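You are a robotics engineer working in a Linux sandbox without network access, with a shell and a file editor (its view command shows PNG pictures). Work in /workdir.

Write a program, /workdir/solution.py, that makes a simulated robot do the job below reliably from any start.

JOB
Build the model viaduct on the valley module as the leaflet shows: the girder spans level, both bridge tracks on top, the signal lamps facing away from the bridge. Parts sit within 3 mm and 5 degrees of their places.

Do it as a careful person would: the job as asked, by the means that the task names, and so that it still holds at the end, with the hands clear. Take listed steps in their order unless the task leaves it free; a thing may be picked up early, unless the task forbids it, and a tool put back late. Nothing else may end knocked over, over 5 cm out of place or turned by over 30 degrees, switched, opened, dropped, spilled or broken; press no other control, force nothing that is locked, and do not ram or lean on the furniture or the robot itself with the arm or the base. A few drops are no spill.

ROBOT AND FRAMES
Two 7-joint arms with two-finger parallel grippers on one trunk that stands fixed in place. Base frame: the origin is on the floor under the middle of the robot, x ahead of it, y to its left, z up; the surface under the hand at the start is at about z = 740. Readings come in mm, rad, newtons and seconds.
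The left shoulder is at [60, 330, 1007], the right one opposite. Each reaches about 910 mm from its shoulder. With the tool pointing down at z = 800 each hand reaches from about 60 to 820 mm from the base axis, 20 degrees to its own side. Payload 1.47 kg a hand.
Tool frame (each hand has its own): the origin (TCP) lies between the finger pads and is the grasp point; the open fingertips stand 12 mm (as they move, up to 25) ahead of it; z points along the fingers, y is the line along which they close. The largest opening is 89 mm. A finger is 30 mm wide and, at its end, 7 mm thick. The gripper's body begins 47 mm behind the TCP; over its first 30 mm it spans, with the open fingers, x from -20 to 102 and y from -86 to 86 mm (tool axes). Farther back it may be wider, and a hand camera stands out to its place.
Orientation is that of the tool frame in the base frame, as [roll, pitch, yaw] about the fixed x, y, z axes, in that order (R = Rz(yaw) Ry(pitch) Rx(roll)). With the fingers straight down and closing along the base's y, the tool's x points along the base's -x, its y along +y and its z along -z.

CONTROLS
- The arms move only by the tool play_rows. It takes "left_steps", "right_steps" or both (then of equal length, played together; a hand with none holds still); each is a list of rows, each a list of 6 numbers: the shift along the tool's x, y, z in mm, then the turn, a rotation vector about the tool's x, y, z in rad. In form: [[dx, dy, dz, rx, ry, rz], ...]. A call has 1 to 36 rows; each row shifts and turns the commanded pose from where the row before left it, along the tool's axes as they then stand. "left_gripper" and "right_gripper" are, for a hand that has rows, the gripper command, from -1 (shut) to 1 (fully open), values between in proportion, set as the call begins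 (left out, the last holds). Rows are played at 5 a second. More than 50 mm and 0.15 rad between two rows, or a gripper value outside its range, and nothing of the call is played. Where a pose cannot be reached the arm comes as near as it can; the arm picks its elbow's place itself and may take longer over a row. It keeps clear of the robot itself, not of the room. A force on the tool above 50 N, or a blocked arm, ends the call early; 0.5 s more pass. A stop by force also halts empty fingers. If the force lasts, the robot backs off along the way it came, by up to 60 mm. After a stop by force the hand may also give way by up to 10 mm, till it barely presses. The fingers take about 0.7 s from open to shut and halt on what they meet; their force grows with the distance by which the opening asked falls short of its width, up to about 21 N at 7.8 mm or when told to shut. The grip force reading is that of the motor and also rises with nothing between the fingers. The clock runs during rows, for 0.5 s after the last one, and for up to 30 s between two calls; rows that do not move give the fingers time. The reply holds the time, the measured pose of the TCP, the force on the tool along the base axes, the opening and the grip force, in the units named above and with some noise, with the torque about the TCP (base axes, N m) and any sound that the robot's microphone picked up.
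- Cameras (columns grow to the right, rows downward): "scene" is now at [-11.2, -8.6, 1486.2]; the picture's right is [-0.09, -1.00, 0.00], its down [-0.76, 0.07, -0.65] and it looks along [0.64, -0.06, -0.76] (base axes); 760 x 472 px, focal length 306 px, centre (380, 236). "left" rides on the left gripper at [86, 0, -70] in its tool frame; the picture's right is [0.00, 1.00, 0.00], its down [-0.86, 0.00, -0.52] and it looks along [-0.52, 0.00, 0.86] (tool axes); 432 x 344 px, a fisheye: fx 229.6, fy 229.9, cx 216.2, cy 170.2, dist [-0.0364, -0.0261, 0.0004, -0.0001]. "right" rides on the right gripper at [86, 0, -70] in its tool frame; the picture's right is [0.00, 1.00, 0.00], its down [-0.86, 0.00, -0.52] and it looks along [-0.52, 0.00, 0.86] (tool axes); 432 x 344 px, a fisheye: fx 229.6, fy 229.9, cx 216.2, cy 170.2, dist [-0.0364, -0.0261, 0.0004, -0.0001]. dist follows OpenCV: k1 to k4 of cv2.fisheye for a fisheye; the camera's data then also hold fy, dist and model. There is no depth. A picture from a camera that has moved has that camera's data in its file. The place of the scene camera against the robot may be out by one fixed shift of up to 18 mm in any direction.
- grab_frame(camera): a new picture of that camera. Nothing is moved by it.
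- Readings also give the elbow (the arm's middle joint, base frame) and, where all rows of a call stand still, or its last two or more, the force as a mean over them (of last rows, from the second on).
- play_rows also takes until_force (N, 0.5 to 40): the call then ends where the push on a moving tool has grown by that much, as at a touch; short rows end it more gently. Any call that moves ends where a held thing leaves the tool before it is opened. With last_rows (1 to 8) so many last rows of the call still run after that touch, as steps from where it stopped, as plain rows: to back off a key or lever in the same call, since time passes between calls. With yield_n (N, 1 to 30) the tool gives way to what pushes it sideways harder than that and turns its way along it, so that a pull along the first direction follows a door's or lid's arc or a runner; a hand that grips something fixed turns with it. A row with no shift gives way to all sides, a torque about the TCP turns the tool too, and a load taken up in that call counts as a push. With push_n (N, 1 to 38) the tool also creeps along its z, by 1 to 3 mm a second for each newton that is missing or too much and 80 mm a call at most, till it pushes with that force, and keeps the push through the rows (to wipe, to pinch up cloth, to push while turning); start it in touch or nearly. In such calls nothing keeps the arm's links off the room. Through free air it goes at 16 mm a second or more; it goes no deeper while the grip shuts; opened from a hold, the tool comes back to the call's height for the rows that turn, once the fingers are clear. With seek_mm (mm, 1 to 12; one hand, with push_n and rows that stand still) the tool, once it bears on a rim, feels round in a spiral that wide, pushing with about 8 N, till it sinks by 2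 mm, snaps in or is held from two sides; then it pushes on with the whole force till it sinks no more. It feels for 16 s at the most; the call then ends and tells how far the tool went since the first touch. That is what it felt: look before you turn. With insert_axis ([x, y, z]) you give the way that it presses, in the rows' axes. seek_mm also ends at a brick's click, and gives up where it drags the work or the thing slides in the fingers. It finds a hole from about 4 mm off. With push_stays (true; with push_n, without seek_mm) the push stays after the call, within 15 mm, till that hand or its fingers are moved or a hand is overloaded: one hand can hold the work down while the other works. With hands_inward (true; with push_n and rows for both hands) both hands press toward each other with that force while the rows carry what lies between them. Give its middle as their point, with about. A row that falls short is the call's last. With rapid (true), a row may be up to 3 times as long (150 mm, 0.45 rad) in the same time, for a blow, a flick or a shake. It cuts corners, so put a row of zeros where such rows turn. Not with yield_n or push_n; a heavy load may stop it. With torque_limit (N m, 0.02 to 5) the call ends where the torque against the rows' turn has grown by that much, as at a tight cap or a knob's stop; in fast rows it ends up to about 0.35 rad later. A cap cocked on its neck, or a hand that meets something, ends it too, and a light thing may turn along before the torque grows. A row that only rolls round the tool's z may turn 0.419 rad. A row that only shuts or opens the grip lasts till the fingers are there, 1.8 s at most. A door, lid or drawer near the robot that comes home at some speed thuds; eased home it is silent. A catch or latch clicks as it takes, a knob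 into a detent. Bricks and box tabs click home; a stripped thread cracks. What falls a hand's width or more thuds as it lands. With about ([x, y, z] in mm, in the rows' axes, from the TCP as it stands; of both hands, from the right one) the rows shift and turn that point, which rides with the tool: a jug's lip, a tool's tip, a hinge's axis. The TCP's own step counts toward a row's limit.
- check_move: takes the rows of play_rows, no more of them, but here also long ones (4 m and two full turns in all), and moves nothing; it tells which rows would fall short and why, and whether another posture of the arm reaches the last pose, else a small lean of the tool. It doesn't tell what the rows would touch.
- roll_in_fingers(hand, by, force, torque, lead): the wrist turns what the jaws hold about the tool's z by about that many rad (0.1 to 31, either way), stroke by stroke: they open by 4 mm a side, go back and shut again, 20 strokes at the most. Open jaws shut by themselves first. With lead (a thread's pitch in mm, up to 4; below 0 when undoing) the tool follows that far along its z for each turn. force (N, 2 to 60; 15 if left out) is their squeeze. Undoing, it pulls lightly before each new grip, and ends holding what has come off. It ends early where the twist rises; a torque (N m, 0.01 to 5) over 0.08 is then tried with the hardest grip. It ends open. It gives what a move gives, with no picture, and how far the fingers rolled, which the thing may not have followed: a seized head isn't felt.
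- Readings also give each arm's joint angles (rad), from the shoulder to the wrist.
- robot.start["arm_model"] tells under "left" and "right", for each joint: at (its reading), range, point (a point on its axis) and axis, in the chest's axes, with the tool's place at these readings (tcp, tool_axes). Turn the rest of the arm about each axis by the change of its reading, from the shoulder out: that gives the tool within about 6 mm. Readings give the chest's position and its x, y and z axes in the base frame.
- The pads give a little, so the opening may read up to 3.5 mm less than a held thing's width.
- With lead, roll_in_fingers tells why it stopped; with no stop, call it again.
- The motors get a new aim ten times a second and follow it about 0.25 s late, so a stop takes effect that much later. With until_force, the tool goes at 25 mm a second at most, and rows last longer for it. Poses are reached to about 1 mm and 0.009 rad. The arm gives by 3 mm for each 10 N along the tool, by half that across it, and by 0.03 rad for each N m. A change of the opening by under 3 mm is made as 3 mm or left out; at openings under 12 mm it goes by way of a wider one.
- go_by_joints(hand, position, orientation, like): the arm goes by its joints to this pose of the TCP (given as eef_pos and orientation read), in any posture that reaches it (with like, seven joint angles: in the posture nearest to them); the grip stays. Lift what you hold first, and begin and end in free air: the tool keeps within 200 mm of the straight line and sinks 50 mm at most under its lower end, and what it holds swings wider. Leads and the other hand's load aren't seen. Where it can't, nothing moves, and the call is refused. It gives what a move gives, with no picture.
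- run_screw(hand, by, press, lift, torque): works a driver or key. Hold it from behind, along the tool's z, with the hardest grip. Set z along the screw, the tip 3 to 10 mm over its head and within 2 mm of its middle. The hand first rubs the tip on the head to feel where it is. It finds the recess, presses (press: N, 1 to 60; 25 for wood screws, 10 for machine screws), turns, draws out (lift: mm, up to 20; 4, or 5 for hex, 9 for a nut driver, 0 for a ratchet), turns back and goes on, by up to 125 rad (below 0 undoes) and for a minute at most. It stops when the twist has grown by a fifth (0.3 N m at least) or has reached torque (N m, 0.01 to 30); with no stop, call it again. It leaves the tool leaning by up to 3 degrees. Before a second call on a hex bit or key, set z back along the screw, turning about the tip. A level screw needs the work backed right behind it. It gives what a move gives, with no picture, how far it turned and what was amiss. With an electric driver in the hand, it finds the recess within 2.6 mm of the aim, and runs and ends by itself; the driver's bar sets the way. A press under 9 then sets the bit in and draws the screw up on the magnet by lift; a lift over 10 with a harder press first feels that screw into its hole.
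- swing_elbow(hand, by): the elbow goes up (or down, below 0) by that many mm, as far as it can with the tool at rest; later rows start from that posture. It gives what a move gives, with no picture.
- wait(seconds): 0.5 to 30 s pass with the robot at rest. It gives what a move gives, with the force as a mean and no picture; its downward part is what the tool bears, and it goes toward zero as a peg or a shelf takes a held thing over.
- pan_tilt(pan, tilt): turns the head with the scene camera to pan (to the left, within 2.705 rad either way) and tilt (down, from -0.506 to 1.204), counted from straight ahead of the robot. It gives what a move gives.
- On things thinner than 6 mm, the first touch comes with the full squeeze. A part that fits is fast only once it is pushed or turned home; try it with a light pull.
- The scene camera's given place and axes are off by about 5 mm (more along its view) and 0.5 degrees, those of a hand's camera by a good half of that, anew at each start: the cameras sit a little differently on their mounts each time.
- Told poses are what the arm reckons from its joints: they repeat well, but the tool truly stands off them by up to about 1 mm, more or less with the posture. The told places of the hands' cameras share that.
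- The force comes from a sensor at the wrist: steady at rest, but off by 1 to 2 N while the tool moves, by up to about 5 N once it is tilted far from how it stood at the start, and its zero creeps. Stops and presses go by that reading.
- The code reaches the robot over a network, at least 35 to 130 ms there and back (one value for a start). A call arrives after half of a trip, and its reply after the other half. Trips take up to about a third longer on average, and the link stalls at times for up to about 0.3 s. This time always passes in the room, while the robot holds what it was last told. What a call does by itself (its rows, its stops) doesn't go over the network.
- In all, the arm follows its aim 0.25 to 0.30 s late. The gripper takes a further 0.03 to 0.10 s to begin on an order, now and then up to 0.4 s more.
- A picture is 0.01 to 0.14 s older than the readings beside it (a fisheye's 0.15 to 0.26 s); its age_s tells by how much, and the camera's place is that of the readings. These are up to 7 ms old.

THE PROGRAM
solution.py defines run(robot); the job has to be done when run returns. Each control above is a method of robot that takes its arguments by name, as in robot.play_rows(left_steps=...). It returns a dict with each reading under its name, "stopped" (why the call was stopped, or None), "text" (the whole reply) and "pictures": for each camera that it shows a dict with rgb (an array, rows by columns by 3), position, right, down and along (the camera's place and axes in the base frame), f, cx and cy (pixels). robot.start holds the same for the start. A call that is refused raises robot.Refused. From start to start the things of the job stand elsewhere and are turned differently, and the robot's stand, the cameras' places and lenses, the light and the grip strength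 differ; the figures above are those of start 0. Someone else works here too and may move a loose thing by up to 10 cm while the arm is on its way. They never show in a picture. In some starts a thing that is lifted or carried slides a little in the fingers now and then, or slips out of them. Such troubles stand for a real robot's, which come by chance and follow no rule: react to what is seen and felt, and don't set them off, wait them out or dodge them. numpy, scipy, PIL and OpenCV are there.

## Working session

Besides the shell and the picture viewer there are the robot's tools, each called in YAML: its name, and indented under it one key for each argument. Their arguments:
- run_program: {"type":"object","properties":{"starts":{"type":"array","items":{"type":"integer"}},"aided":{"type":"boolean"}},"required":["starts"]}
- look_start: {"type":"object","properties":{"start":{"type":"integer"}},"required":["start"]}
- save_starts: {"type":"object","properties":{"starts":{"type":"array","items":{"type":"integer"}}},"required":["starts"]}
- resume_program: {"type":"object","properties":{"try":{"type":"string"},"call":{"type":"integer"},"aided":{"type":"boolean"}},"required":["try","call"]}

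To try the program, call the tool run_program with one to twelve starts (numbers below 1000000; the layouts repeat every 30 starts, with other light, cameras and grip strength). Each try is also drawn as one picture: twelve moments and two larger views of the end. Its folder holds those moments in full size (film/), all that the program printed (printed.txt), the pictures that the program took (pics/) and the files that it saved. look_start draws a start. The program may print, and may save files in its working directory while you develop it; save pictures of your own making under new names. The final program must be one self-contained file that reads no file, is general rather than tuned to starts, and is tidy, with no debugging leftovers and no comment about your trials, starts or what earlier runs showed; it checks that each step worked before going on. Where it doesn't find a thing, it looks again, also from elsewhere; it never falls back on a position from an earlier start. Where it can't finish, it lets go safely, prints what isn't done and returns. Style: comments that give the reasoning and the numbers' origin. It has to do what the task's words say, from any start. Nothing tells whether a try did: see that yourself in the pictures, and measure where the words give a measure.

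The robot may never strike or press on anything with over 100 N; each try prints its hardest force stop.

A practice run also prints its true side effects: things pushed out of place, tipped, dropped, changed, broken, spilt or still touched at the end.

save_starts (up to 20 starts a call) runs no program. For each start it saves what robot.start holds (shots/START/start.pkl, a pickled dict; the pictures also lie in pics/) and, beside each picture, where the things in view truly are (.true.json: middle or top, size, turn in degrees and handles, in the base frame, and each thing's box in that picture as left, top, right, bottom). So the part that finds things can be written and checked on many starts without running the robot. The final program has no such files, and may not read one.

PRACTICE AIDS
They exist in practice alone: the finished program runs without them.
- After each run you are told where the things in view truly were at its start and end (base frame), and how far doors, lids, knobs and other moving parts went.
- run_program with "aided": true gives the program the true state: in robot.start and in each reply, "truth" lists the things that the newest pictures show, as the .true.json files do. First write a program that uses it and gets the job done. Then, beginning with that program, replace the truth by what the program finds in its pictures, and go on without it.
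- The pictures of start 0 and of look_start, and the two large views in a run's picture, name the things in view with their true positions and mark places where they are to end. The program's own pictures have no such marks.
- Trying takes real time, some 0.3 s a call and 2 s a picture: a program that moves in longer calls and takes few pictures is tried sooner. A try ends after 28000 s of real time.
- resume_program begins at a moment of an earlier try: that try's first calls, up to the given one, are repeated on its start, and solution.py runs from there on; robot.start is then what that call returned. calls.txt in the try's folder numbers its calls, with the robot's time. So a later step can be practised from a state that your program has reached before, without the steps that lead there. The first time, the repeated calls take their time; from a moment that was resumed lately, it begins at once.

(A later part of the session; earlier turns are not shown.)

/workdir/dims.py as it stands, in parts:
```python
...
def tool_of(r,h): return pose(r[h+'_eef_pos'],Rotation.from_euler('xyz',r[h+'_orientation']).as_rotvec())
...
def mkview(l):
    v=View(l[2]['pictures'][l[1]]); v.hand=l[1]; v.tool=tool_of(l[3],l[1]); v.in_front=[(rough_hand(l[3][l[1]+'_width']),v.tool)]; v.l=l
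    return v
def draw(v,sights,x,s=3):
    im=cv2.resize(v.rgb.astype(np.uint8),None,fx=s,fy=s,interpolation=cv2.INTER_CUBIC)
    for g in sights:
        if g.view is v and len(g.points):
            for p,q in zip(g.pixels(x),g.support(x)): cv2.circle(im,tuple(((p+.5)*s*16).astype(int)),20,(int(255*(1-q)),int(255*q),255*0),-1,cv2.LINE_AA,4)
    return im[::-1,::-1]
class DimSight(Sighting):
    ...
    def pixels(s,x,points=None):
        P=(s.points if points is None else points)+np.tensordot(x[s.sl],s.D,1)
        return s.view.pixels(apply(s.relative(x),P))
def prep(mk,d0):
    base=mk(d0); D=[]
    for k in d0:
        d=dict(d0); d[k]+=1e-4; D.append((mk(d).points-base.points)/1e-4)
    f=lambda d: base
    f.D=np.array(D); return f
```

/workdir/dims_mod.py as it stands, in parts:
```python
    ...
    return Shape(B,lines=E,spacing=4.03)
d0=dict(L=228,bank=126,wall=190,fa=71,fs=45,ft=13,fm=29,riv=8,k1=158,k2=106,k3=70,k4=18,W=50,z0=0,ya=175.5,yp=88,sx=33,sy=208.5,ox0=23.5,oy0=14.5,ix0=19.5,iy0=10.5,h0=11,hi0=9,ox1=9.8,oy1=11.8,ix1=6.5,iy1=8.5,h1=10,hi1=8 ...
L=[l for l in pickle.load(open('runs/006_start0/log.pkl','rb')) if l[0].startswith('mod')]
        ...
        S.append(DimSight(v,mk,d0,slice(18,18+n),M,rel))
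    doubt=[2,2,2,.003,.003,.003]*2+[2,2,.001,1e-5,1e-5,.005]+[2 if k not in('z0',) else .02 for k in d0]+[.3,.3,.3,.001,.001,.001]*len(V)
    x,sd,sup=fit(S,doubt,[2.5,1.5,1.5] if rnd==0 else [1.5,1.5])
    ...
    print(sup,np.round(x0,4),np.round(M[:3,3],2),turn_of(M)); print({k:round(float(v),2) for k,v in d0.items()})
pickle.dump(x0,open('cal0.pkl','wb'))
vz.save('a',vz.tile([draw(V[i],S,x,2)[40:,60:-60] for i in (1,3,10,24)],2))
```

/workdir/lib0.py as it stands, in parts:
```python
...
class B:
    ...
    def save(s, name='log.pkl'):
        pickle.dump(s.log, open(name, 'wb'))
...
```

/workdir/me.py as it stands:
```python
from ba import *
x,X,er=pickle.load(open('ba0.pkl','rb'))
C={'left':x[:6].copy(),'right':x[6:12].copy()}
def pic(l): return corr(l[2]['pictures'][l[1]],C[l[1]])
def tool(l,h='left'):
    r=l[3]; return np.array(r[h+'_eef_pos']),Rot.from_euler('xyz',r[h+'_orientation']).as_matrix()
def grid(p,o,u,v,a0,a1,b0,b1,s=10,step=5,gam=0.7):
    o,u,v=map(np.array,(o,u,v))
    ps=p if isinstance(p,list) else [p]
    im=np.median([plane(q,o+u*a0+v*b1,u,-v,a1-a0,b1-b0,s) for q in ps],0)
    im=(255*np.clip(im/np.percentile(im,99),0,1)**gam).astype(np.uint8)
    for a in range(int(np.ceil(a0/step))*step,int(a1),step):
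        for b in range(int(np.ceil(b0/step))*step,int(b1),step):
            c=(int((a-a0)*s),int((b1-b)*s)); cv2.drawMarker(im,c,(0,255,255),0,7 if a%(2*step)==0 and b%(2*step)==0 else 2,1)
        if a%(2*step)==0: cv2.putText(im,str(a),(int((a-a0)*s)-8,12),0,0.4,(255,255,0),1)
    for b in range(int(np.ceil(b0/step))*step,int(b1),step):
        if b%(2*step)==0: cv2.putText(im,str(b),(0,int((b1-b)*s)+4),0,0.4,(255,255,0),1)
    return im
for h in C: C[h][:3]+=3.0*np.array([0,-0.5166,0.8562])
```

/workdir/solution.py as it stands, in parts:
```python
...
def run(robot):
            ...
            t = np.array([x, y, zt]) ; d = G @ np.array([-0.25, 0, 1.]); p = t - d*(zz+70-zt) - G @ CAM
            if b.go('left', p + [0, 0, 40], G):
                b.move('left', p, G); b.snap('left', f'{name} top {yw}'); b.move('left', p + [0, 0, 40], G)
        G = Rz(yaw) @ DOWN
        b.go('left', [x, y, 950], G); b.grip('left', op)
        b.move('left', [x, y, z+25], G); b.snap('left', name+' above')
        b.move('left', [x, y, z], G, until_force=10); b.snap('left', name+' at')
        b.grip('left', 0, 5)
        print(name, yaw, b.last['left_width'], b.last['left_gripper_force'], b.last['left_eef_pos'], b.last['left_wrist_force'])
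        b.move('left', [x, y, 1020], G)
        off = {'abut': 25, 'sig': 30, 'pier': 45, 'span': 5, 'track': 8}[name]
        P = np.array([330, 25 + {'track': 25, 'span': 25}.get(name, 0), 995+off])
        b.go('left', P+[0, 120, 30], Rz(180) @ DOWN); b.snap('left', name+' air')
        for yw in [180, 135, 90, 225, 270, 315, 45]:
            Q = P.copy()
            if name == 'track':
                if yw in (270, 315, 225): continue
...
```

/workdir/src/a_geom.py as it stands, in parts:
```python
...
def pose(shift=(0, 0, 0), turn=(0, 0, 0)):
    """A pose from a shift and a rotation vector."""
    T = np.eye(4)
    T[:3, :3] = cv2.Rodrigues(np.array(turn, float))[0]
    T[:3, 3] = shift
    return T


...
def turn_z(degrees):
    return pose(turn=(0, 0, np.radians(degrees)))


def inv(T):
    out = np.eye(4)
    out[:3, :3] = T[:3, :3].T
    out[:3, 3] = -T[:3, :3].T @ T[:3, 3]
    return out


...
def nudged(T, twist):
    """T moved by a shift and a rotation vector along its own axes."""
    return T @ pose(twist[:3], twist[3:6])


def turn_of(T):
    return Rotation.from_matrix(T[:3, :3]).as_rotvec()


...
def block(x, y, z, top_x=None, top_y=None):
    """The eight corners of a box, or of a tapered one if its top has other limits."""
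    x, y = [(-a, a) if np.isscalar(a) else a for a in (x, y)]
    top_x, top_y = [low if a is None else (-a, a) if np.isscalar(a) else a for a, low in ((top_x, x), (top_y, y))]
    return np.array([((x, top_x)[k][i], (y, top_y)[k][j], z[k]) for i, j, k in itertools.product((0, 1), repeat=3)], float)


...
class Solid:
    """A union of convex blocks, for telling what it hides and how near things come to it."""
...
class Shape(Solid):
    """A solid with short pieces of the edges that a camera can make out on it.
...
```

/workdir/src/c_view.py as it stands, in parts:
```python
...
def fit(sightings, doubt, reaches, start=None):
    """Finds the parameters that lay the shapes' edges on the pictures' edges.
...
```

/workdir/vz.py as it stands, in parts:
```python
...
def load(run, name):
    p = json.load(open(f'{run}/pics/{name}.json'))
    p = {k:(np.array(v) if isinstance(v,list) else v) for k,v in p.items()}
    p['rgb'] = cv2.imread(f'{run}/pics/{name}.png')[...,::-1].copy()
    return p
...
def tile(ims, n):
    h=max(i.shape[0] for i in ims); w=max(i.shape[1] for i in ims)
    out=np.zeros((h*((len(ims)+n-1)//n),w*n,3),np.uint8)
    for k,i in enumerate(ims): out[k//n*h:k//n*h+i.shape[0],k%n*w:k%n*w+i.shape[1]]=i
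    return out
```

View /workdir/v/a.png

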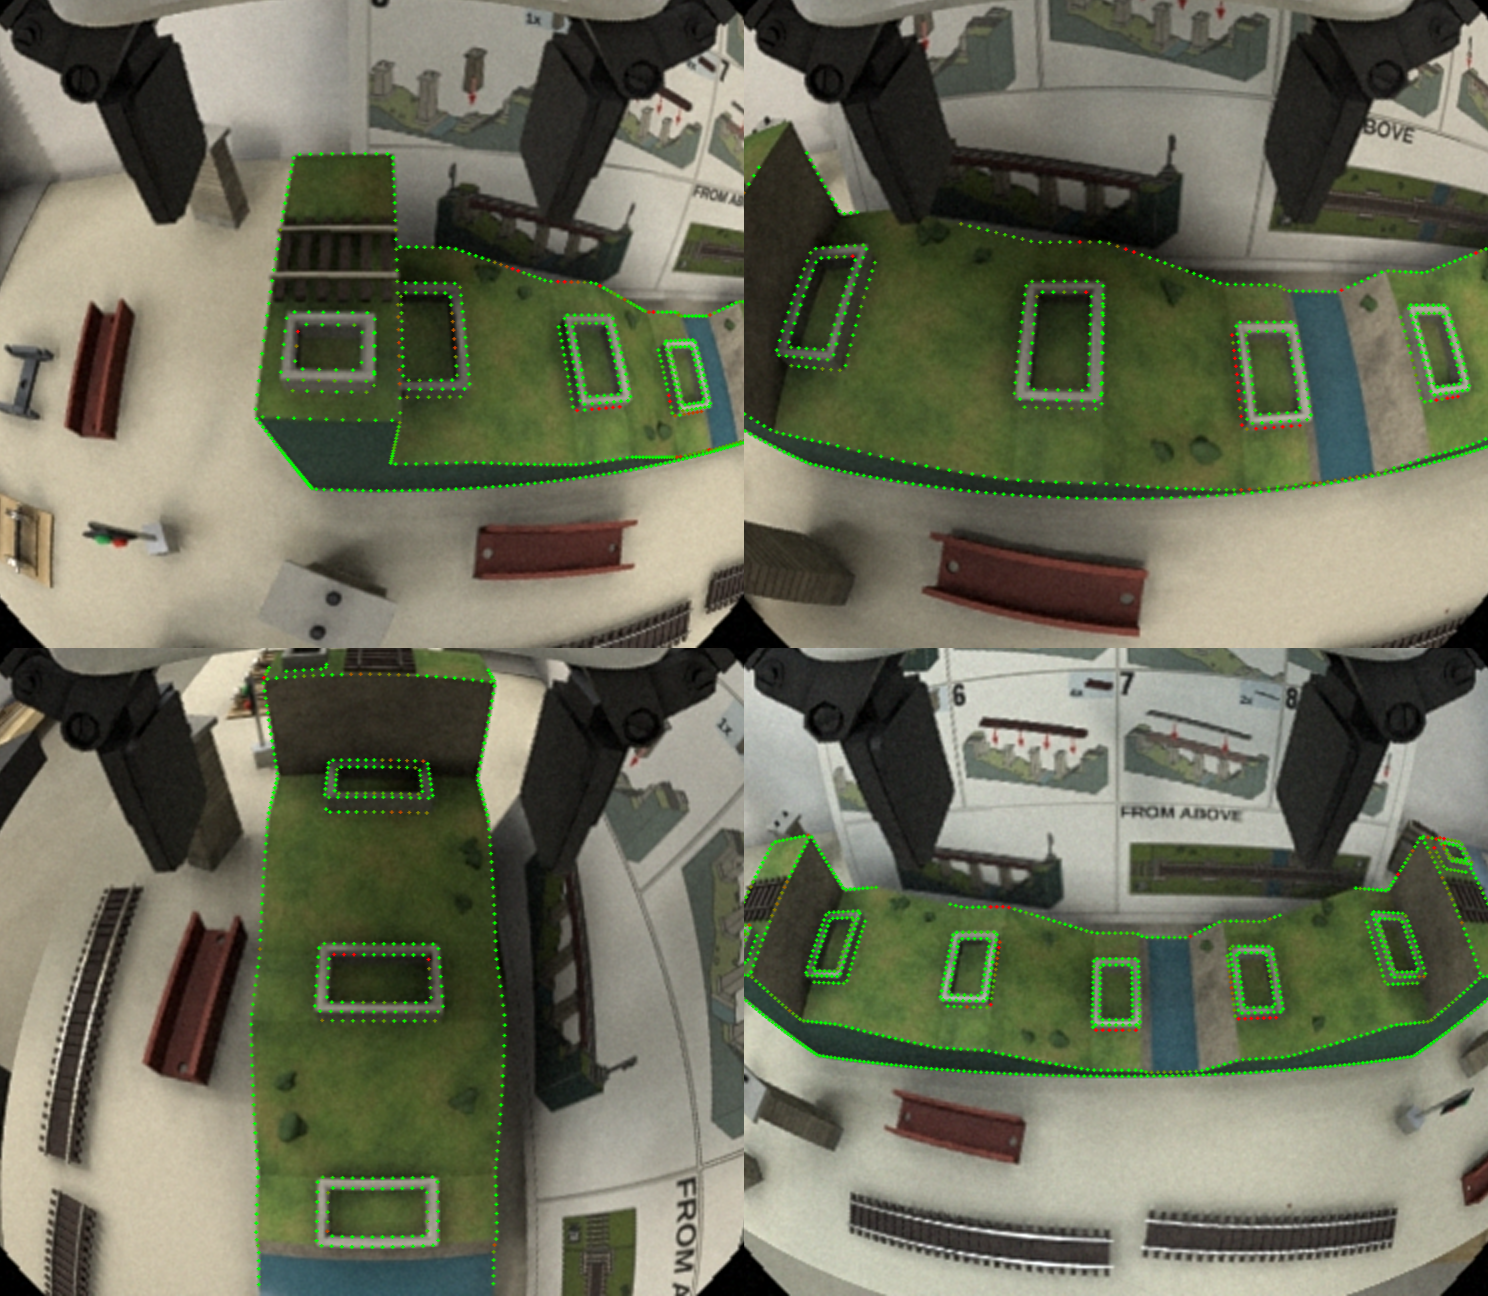

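```bash
cd /workdir; sed -i "s/\[2 if k not in('z0',) else .02 for k in d0\]/[2 if k not in('z0','L','W','ya','yp') else .01 for k in d0]/; s/ya=175.5/ya=176/" dims_mod.py; python3 dims_mod.py | tail -2
cat > dims_parts.py <<'E'
exec(open('dims.py').read())
x0=pickle.load(open('cal0.pkl','rb'))
L=pickle.load(open('runs/007_start0/log.pkl','rb'))
def pier(d):
    B=[block(d['fx'],d['fy'],(0,10.1)),block(d['fx'],d['fy'],(10.1,d['c0']),d['tx'],d['ty']),block(d['cx'],d['cy'],(d['c0'],d['c1']))]
    B+=[block((s*d['px']-d['pr'],s*d['px']+d['pr']),d['pr'],(d['c1'],d['pt'])) for s in (1,-1)]
    return Shape(B,sharp=(0,1,2),outlined=(3,4),spacing=3.03)
def abut(d):
    B=[block(d['fx'],d['fy'],(0,d['f1'])),block(d['bx'],d['by'],(d['f1'],d['sh'])),block((d['w0'],d['bx']),d['by'],(d['sh'],d['top'])),block((-d['px']-d['pr'],-d['px']+d['pr']),d['pr'],(d['sh'],d['pt'])),block((d['s0'],d['s1']),d['sy'],(d['top'],d['st']))]
    return Shape(B,sharp=(0,1,2),outlined=(3,4),spacing=3.03)
def sig(d):
    B=[block(d['bx'],d['by'],(0,d['b1'])),block(d['m'],d['m'],(d['b1'],78.1)),block((d['h0'],d['h1']),d['hy'],(d['z0'],d['z1']))]
    return Shape(B,sharp=(0,),outlined=(1,2),spacing=3.03)
def span(d):
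    B=[block(d['L'],d['wi'],(0,d['fl'])),block(d['L'],(d['wi'],d['wo']),(0,d['H'])),block(d['L'],(-d['wo'],-d['wi']),(0,d['H']))]
    E=[]
    a=np.arange(9)*np.pi/4
    for s in (1,-1):
        P=np.c_[s*d['hx']+d['hr']*np.cos(a),d['hr']*np.sin(a),d['fl']+0*a]; E+=list(zip(P,P[1:]))
    return Shape(B,sharp=(0,1,2),lines=E,spacing=3.03)
def track(d):
    B=[block(d['L'],d['k'],(0,d['kh']))]+[block((d['x0']+i*d['p']-d['sw'],d['x0']+i*d['p']+d['sw']),d['sy'],(d['kh'],d['sh'])) for i in range(-13,14)]
    B+=[block(d['Lr'],(s*d['g']-d['r'],s*d['g']+d['r']),(d['sh'],d['H'])) for s in (1,-1)]
    return Shape(B,outlined=range(len(B)),spacing=3.03)
J=[('pier',pier,dict(fx=10,fy=19,tx=8,ty=16,c0=90,c1=95,cx=12,cy=19,px=6.5,pr=2,pt=99.5),(542,171,159),range(48,56),(57,58,59,60,61,62,63),('cy','cx')),
('abut',abut,dict(fx=10,fy=19,f1=10,bx=12,by=19,sh=36,w0=0.5,top=56,px=6.5,pr=2,pt=41,s0=1,s1=11,sy=15,st=58),(480,254,-146),range(12,20),(21,22,23,24,25,26,27),('by',)),
('sig',sig,dict(bx=8,by=6,b1=18,m=1.5,h0=2,h1=4,hy=7,z0=52,z1=78),(559,267,-159),range(30,38),(39,40,41,42,43,44,45),('hy',)),
('span',span,dict(L=43.5,wi=11,wo=14,H=20,fl=2.5,hx=37.5,hr=3),(556,61,-97),range(78,83),(84,85,86,87,88,89,90),('wo',)),
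('track',track,dict(L=88,k=10.3,kh=5,x0=0,p=6.5,sw=1.7,sy=15.4,sh=7,Lr=88,g=9,r=.6,H=9.5),(483,50,-90),range(66,71),(72,73,74),('x0',))]
import sys
ims=[]
for name,f,d0,(px,py,pa),tab,air,fixed in J:
    P=pose((px,py,740))@turn_z(pa); n=len(d0)
    V=[mkview(L[i]) for i in list(tab)+list(air)]; nt=len(tab)
    G=inv(V[nt-1].tool)@P
    off=np.zeros(6*len(V))
    for v in V: h=6*(v.hand=='right'); v.place=nudged(v.told,x0[h:h+6])
    for rnd in range(3):
        mk=prep(f,d0); S=[]
        for i,v in enumerate(V):
            if i<nt:
                W=P; rel=lambda x,v=v,i=i: inv(nudged(v.place,x[6+n+6*i:][:6]))@nudged(P,x[:6])
            else:
                T=tool_of(v.l[3],'left'); W=nudged(T@G,off[6*i:6*i+6]); w=v.l[3]['left_width']
                v.in_front=v.in_front[:1]+[(Solid([block(15,sorted((s*w/2,s*(w/2+11))),(-40,24)) for s in (1,-1)]),T)]
                rel=lambda x,v=v,i=i,W=W: inv(v.place)@nudged(W,x[6+n+6*i:][:6])
            S.append(DimSight(v,mk,d0,slice(6,6+n),W,rel))
        doubt=[1,1,.1,1e-5,1e-5,.02]+[1 if k not in fixed else .01 for k in d0]+[.3,.3,.3,.001,.001,.001]*nt+[1.5,1.5,1.5,.015,.015,.015]*(len(V)-nt)
        x,sd,sup=fit(S,doubt,[[6,4,3,2],[3,2,1.5],[1.5,1.5]][rnd] if name!='track' else [3,2,1.5])
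        if rnd>0 or 1: d0={k:d0[k]+x[6+i]*(rnd>0) for i,k in enumerate(d0)}
        off+=x[6+n:]
        if rnd==2:
            for i in (0,nt-1,nt+1):
                im=draw(V[i],S,x,2.0 if 0 else 2); c=(np.array([432,344])-S[i].pixels(x).mean(0))*2; c=np.clip(c,150,[714,538]).astype(int); ims.append(im[c[1]-150:c[1]+150,c[0]-150:c[0]+150])
        P=nudged(P,x[:6])
    print(name,round(sup,2),np.round(P[:3,3],2),{k:round(float(v),2) for k,v in d0.items()})
vz.save('a',vz.tile([ims[3*j+i] for i in range(3) for j in range(5)],5))
E
python3 dims_parts.py
```

```text
 -3.9690e-01 -1.8224e+00  6.4165e+00  1.9000e-03  3.4000e-03 -2.4000e-03] [646.83 -39.93 740.  ] [ 6.01624654e-07 -3.03616697e-07 -4.98406927e-05]
{'L': 228.0, 'bank': 127.91, 'wall': 190.87, 'fa': 71.61, 'fs': 45.79, 'ft': 13.77, 'fm': 29.64, 'riv': 8.45, 'k1': 160.47, 'k2': 103.29, 'k3': 73.36, 'k4': 15.43, 'W': 49.99, 'z0': -0.0, 'ya': 175.99, 'yp': 87.99, 'sx': 33.0, 'sy': 208.93, 'ox0': 23.6, 'oy0': 14.62, 'ix0': 19.52, 'iy0': 10.33, 'h0': 9.06, 'hi0': 7.82, 'ox1': 9.56, 'oy1': 11.46, 'ix1': 6.31, 'iy1': 8.31, 'h1': 8.01, 'hi1': 7.27, 'foot': 0.35}
pier 0.76 [541.93 170.55 739.96] {'fx': 9.85, 'fy': 18.96, 'tx': 8.05, 'ty': 15.93, 'c0': 89.55, 'c1': 93.8, 'cx': 12.0, 'cy': 19.0, 'px': 6.33, 'pr': 2.04, 'pt': 98.43}
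abut 0.73 [480.2  253.96 740.02] {'fx': 9.96, 'fy': 18.96, 'f1': 9.88, 'bx': 11.86, 'by': 19.0, 'sh': 35.69, 'w0': 0.74, 'top': 55.33, 'px': 6.18, 'pr': 1.71, 'pt': 41.68, 's0': 2.59, 's1': 11.05, 'sy': 15.38, 'st': 58.66}
sig 0.79 [559.61 266.55 740.05] {'bx': 8.16, 'by': 6.07, 'b1': 17.15, 'm': 1.36, 'h0': 2.56, 'h1': 3.75, 'hy': 6.99, 'z0': 49.81, 'z1': 78.01}
span 0.66 [556.05  60.34 740.23] {'L': 43.25, 'wi': 10.82, 'wo': 14.02, 'H': 20.43, 'fl': 3.5, 'hx': 37.25, 'hr': 2.34}
track 0.72 [482.97  49.46 740.08] {'L': 87.87, 'k': 9.85, 'kh': 4.69, 'x0': 0.0, 'p': 6.52, 'sw': 1.48, 'sy': 15.4, 'sh': 7.56, 'Lr': 87.01, 'g': 8.75, 'r': 0.79, 'H': 10.23}
```

View /workdir/v/a.png

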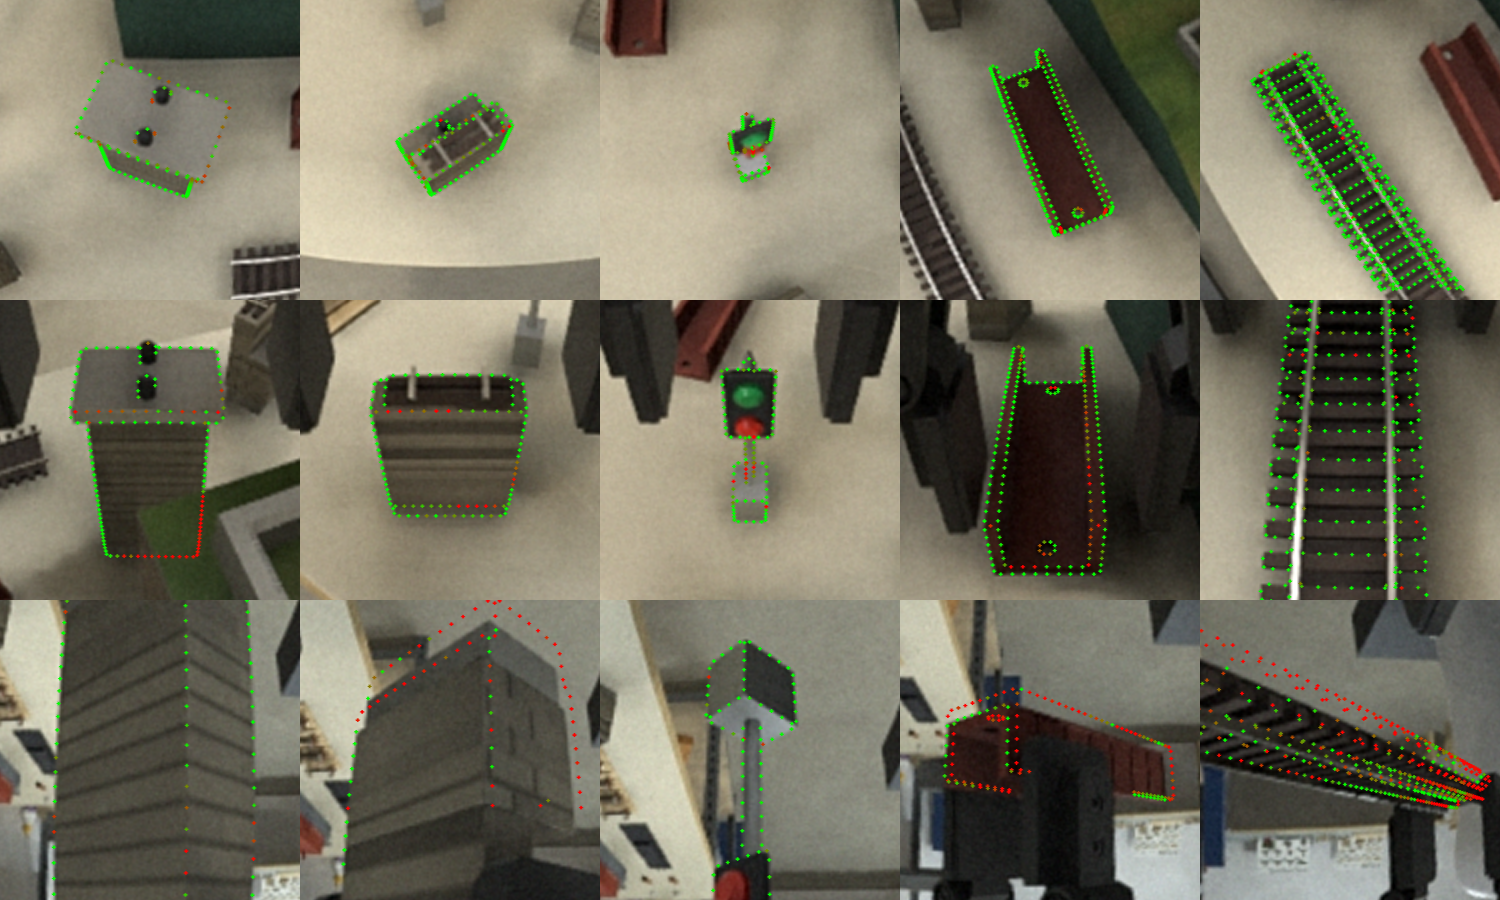

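```bash
cd /workdir; cat >> me.py <<'E'
_c=pickle.load(open('cal0.pkl','rb')); C={'left':_c[:6],'right':_c[6:]}
E
python3 - <<'E'
from me import *
L=pickle.load(open('runs/007_start0/log.pkl','rb'))
ims=[]
for i in (7,8,9):
    p,R=tool(L[i]); ims.append(grid(pic(L[i]),p+R[:,0]*-5,R[:,1],-R[:,2],-5,95,-30,170,s=3.8,step=10))
p,R=tool(L[5]); ims.append(grid(pic(L[5]),p,R[:,0],-R[:,2],-70,115,-30,290,s=2.375,step=10))
p,R=tool(L[6]); b=grid(pic(L[6]),p,R[:,0],-R[:,2],-150,115,-30,330,s=1.3,step=20)
p,R=tool(L[88]); c=grid(pic(L[88]),p+R[:,0]*-9,R[:,1],-R[:,2],-50,50,-30,60,s=5.2,step=5)
p,R=tool(L[2]); d=grid(pic(L[2]),p+R[:,0]*90,R[:,1],-R[:,2],-40,40,40,130,s=5.2,step=10)
A=np.hstack(ims); B=np.hstack([b,c,d]); B=np.pad(B,((0,0),(0,A.shape[1]-B.shape[1]),(0,0)))
save('a',np.vstack([A,B]))
E
```

```text
(no output)
```

View /workdir/v/a.png

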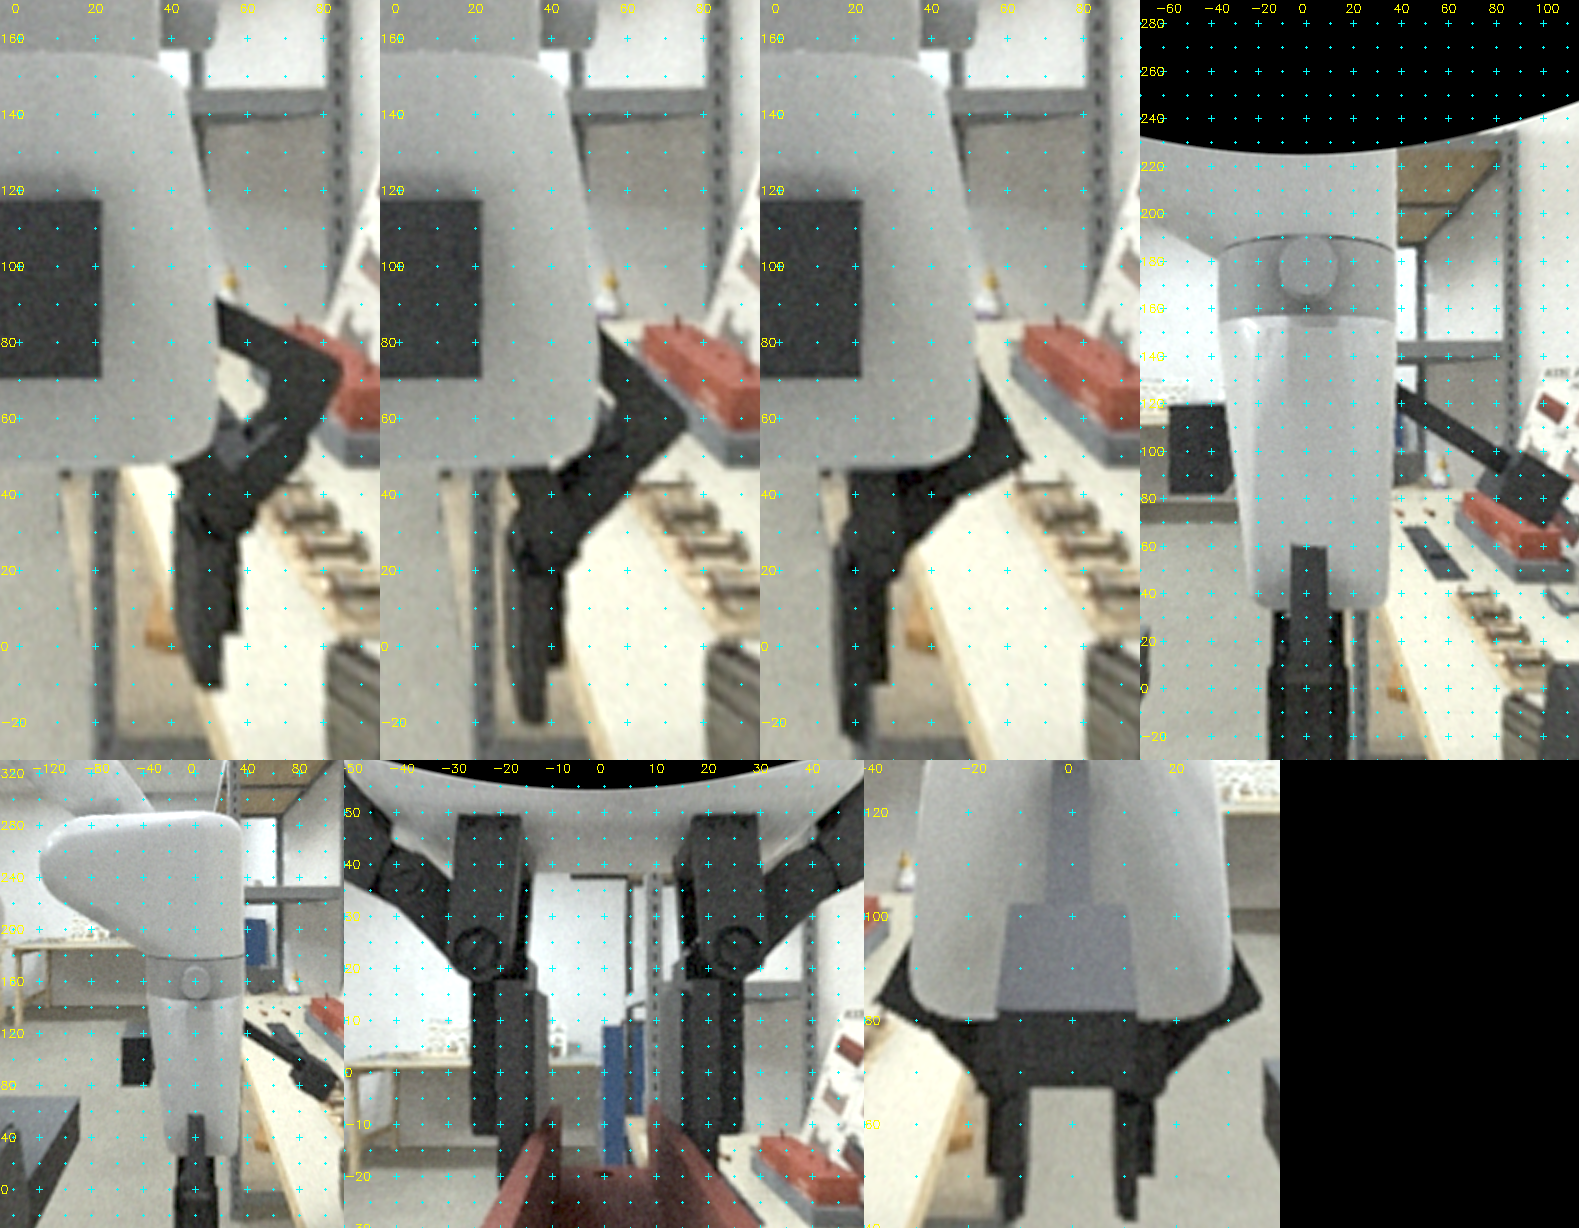

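```bash
cd /workdir; cat > dims_fing.py <<'E'
exec(open('dims.py').read())
x0=pickle.load(open('cal0.pkl','rb'))
L=pickle.load(open('runs/006_start0/log.pkl','rb'))
def tip(w): return np.sqrt(55**2-(w/2-9)**2)-30
def mkf(w):
    def f(d):
        E=[];B=[]; t=tip(w)+d['t']
        for s in (1,-1):
            i,o=s*(w/2+d['i']),s*(w/2+d['o'])
            E+=[((-d['x'],i,t-36.1),(-d['x'],i,t-5)),((-11.1,i,t),(11,i,t)),((d['x2'],o,t-12.1),(d['x2'],o,t-4))]
            B.append(block(14,sorted((i*1.001,o*.999)),(t-40,t-1)))
        return Shape(B,lines=E,spacing=2.03)
    return f
ims=[]
for hand in ('left','right'):
  for sel in ('mod','fing 89','fing 55','fing 38'):
    V=[mkview(l) for l in L if l[1]==hand and l[0].startswith(sel)][:10]
    d0=dict(t=0,i=0,o=6.5,x=15.5,x2=15.5)
    for rnd in range(2):
      S=[]
      for v in V:
        h=6*(v.hand=='right'); v.place=nudged(v.told,x0[h:h+6]); v.in_front=[]
        mk=prep(mkf(v.l[3][hand+'_width']),d0)
        S.append(DimSight(v,mk,d0,slice(6,11),v.tool,lambda x,v=v: inv(v.place)@nudged(v.tool,x[:6])))
      x,sd,sup=fit(S,[.001,1,.001,1e-6,1e-6,1e-6,1,.01,1,1,.001],[4,3,2,1.5])
      d0={k:d0[k]+x[6+i] for i,k in enumerate(d0)}
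    print(hand,sel,round(sup,2),round(x[1],2),{k:round(float(v),2) for k,v in d0.items()},np.round(np.r_[(inv(V[0].tool)@V[0].told)[:3,3],turn_of(inv(V[0].tool)@V[0].told)],4))
    if sel in('mod','fing 38'): ims.append(draw(V[0],S,x,2.5)[60:380,200:-200])
vz.save('a',vz.tile(ims,2))
E
python3 dims_fing.py
```

```text
left mod 0.71 0.99 {'t': -1.99, 'i': 0.0, 'o': 7.02, 'x': 14.49, 'x2': 15.5} [ 86.26     0.5822 -69.2729  -0.4261  -0.4262   1.5285]
left fing 89 0.98 0.03 {'t': -1.93, 'i': 0.0, 'o': 6.62, 'x': 14.96, 'x2': 15.5} [ 85.5777  -0.4277 -69.2577  -0.4267  -0.426    1.5293]
left fing 55 0.9 -0.02 {'t': -2.13, 'i': 0.0, 'o': 6.7, 'x': 14.77, 'x2': 15.5} [ 85.5781  -0.4278 -69.3577  -0.4267  -0.426    1.5293]
left fing 38 0.98 -0.05 {'t': -1.58, 'i': 0.0, 'o': 6.63, 'x': 15.28, 'x2': 15.5} [ 85.5781  -0.4278 -69.3577  -0.4266  -0.426    1.5293]
right mod 0.85 0.44 {'t': -0.47, 'i': 0.0, 'o': 7.26, 'x': 14.34, 'x2': 15.5} [ 86.2467   0.5091 -70.7323  -0.425   -0.426    1.5296]
right fing 89 0.97 0.11 {'t': -0.42, 'i': 0.0, 'o': 7.58, 'x': 13.98, 'x2': 15.5} [ 86.7426   0.197  -70.5264  -0.4262  -0.4266   1.5292]
right fing 55 0.96 0.03 {'t': -0.68, 'i': 0.0, 'o': 7.37, 'x': 13.79, 'x2': 15.5} [ 86.6708   0.1303 -70.7132  -0.4257  -0.426    1.5291]
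right fing 38 0.98 -0.01 {'t': -0.28, 'i': 0.0, 'o': 7.03, 'x': 14.42, 'x2': 15.5} [ 86.6708   0.1303 -70.7132  -0.4257  -0.4261   1.5292]
```

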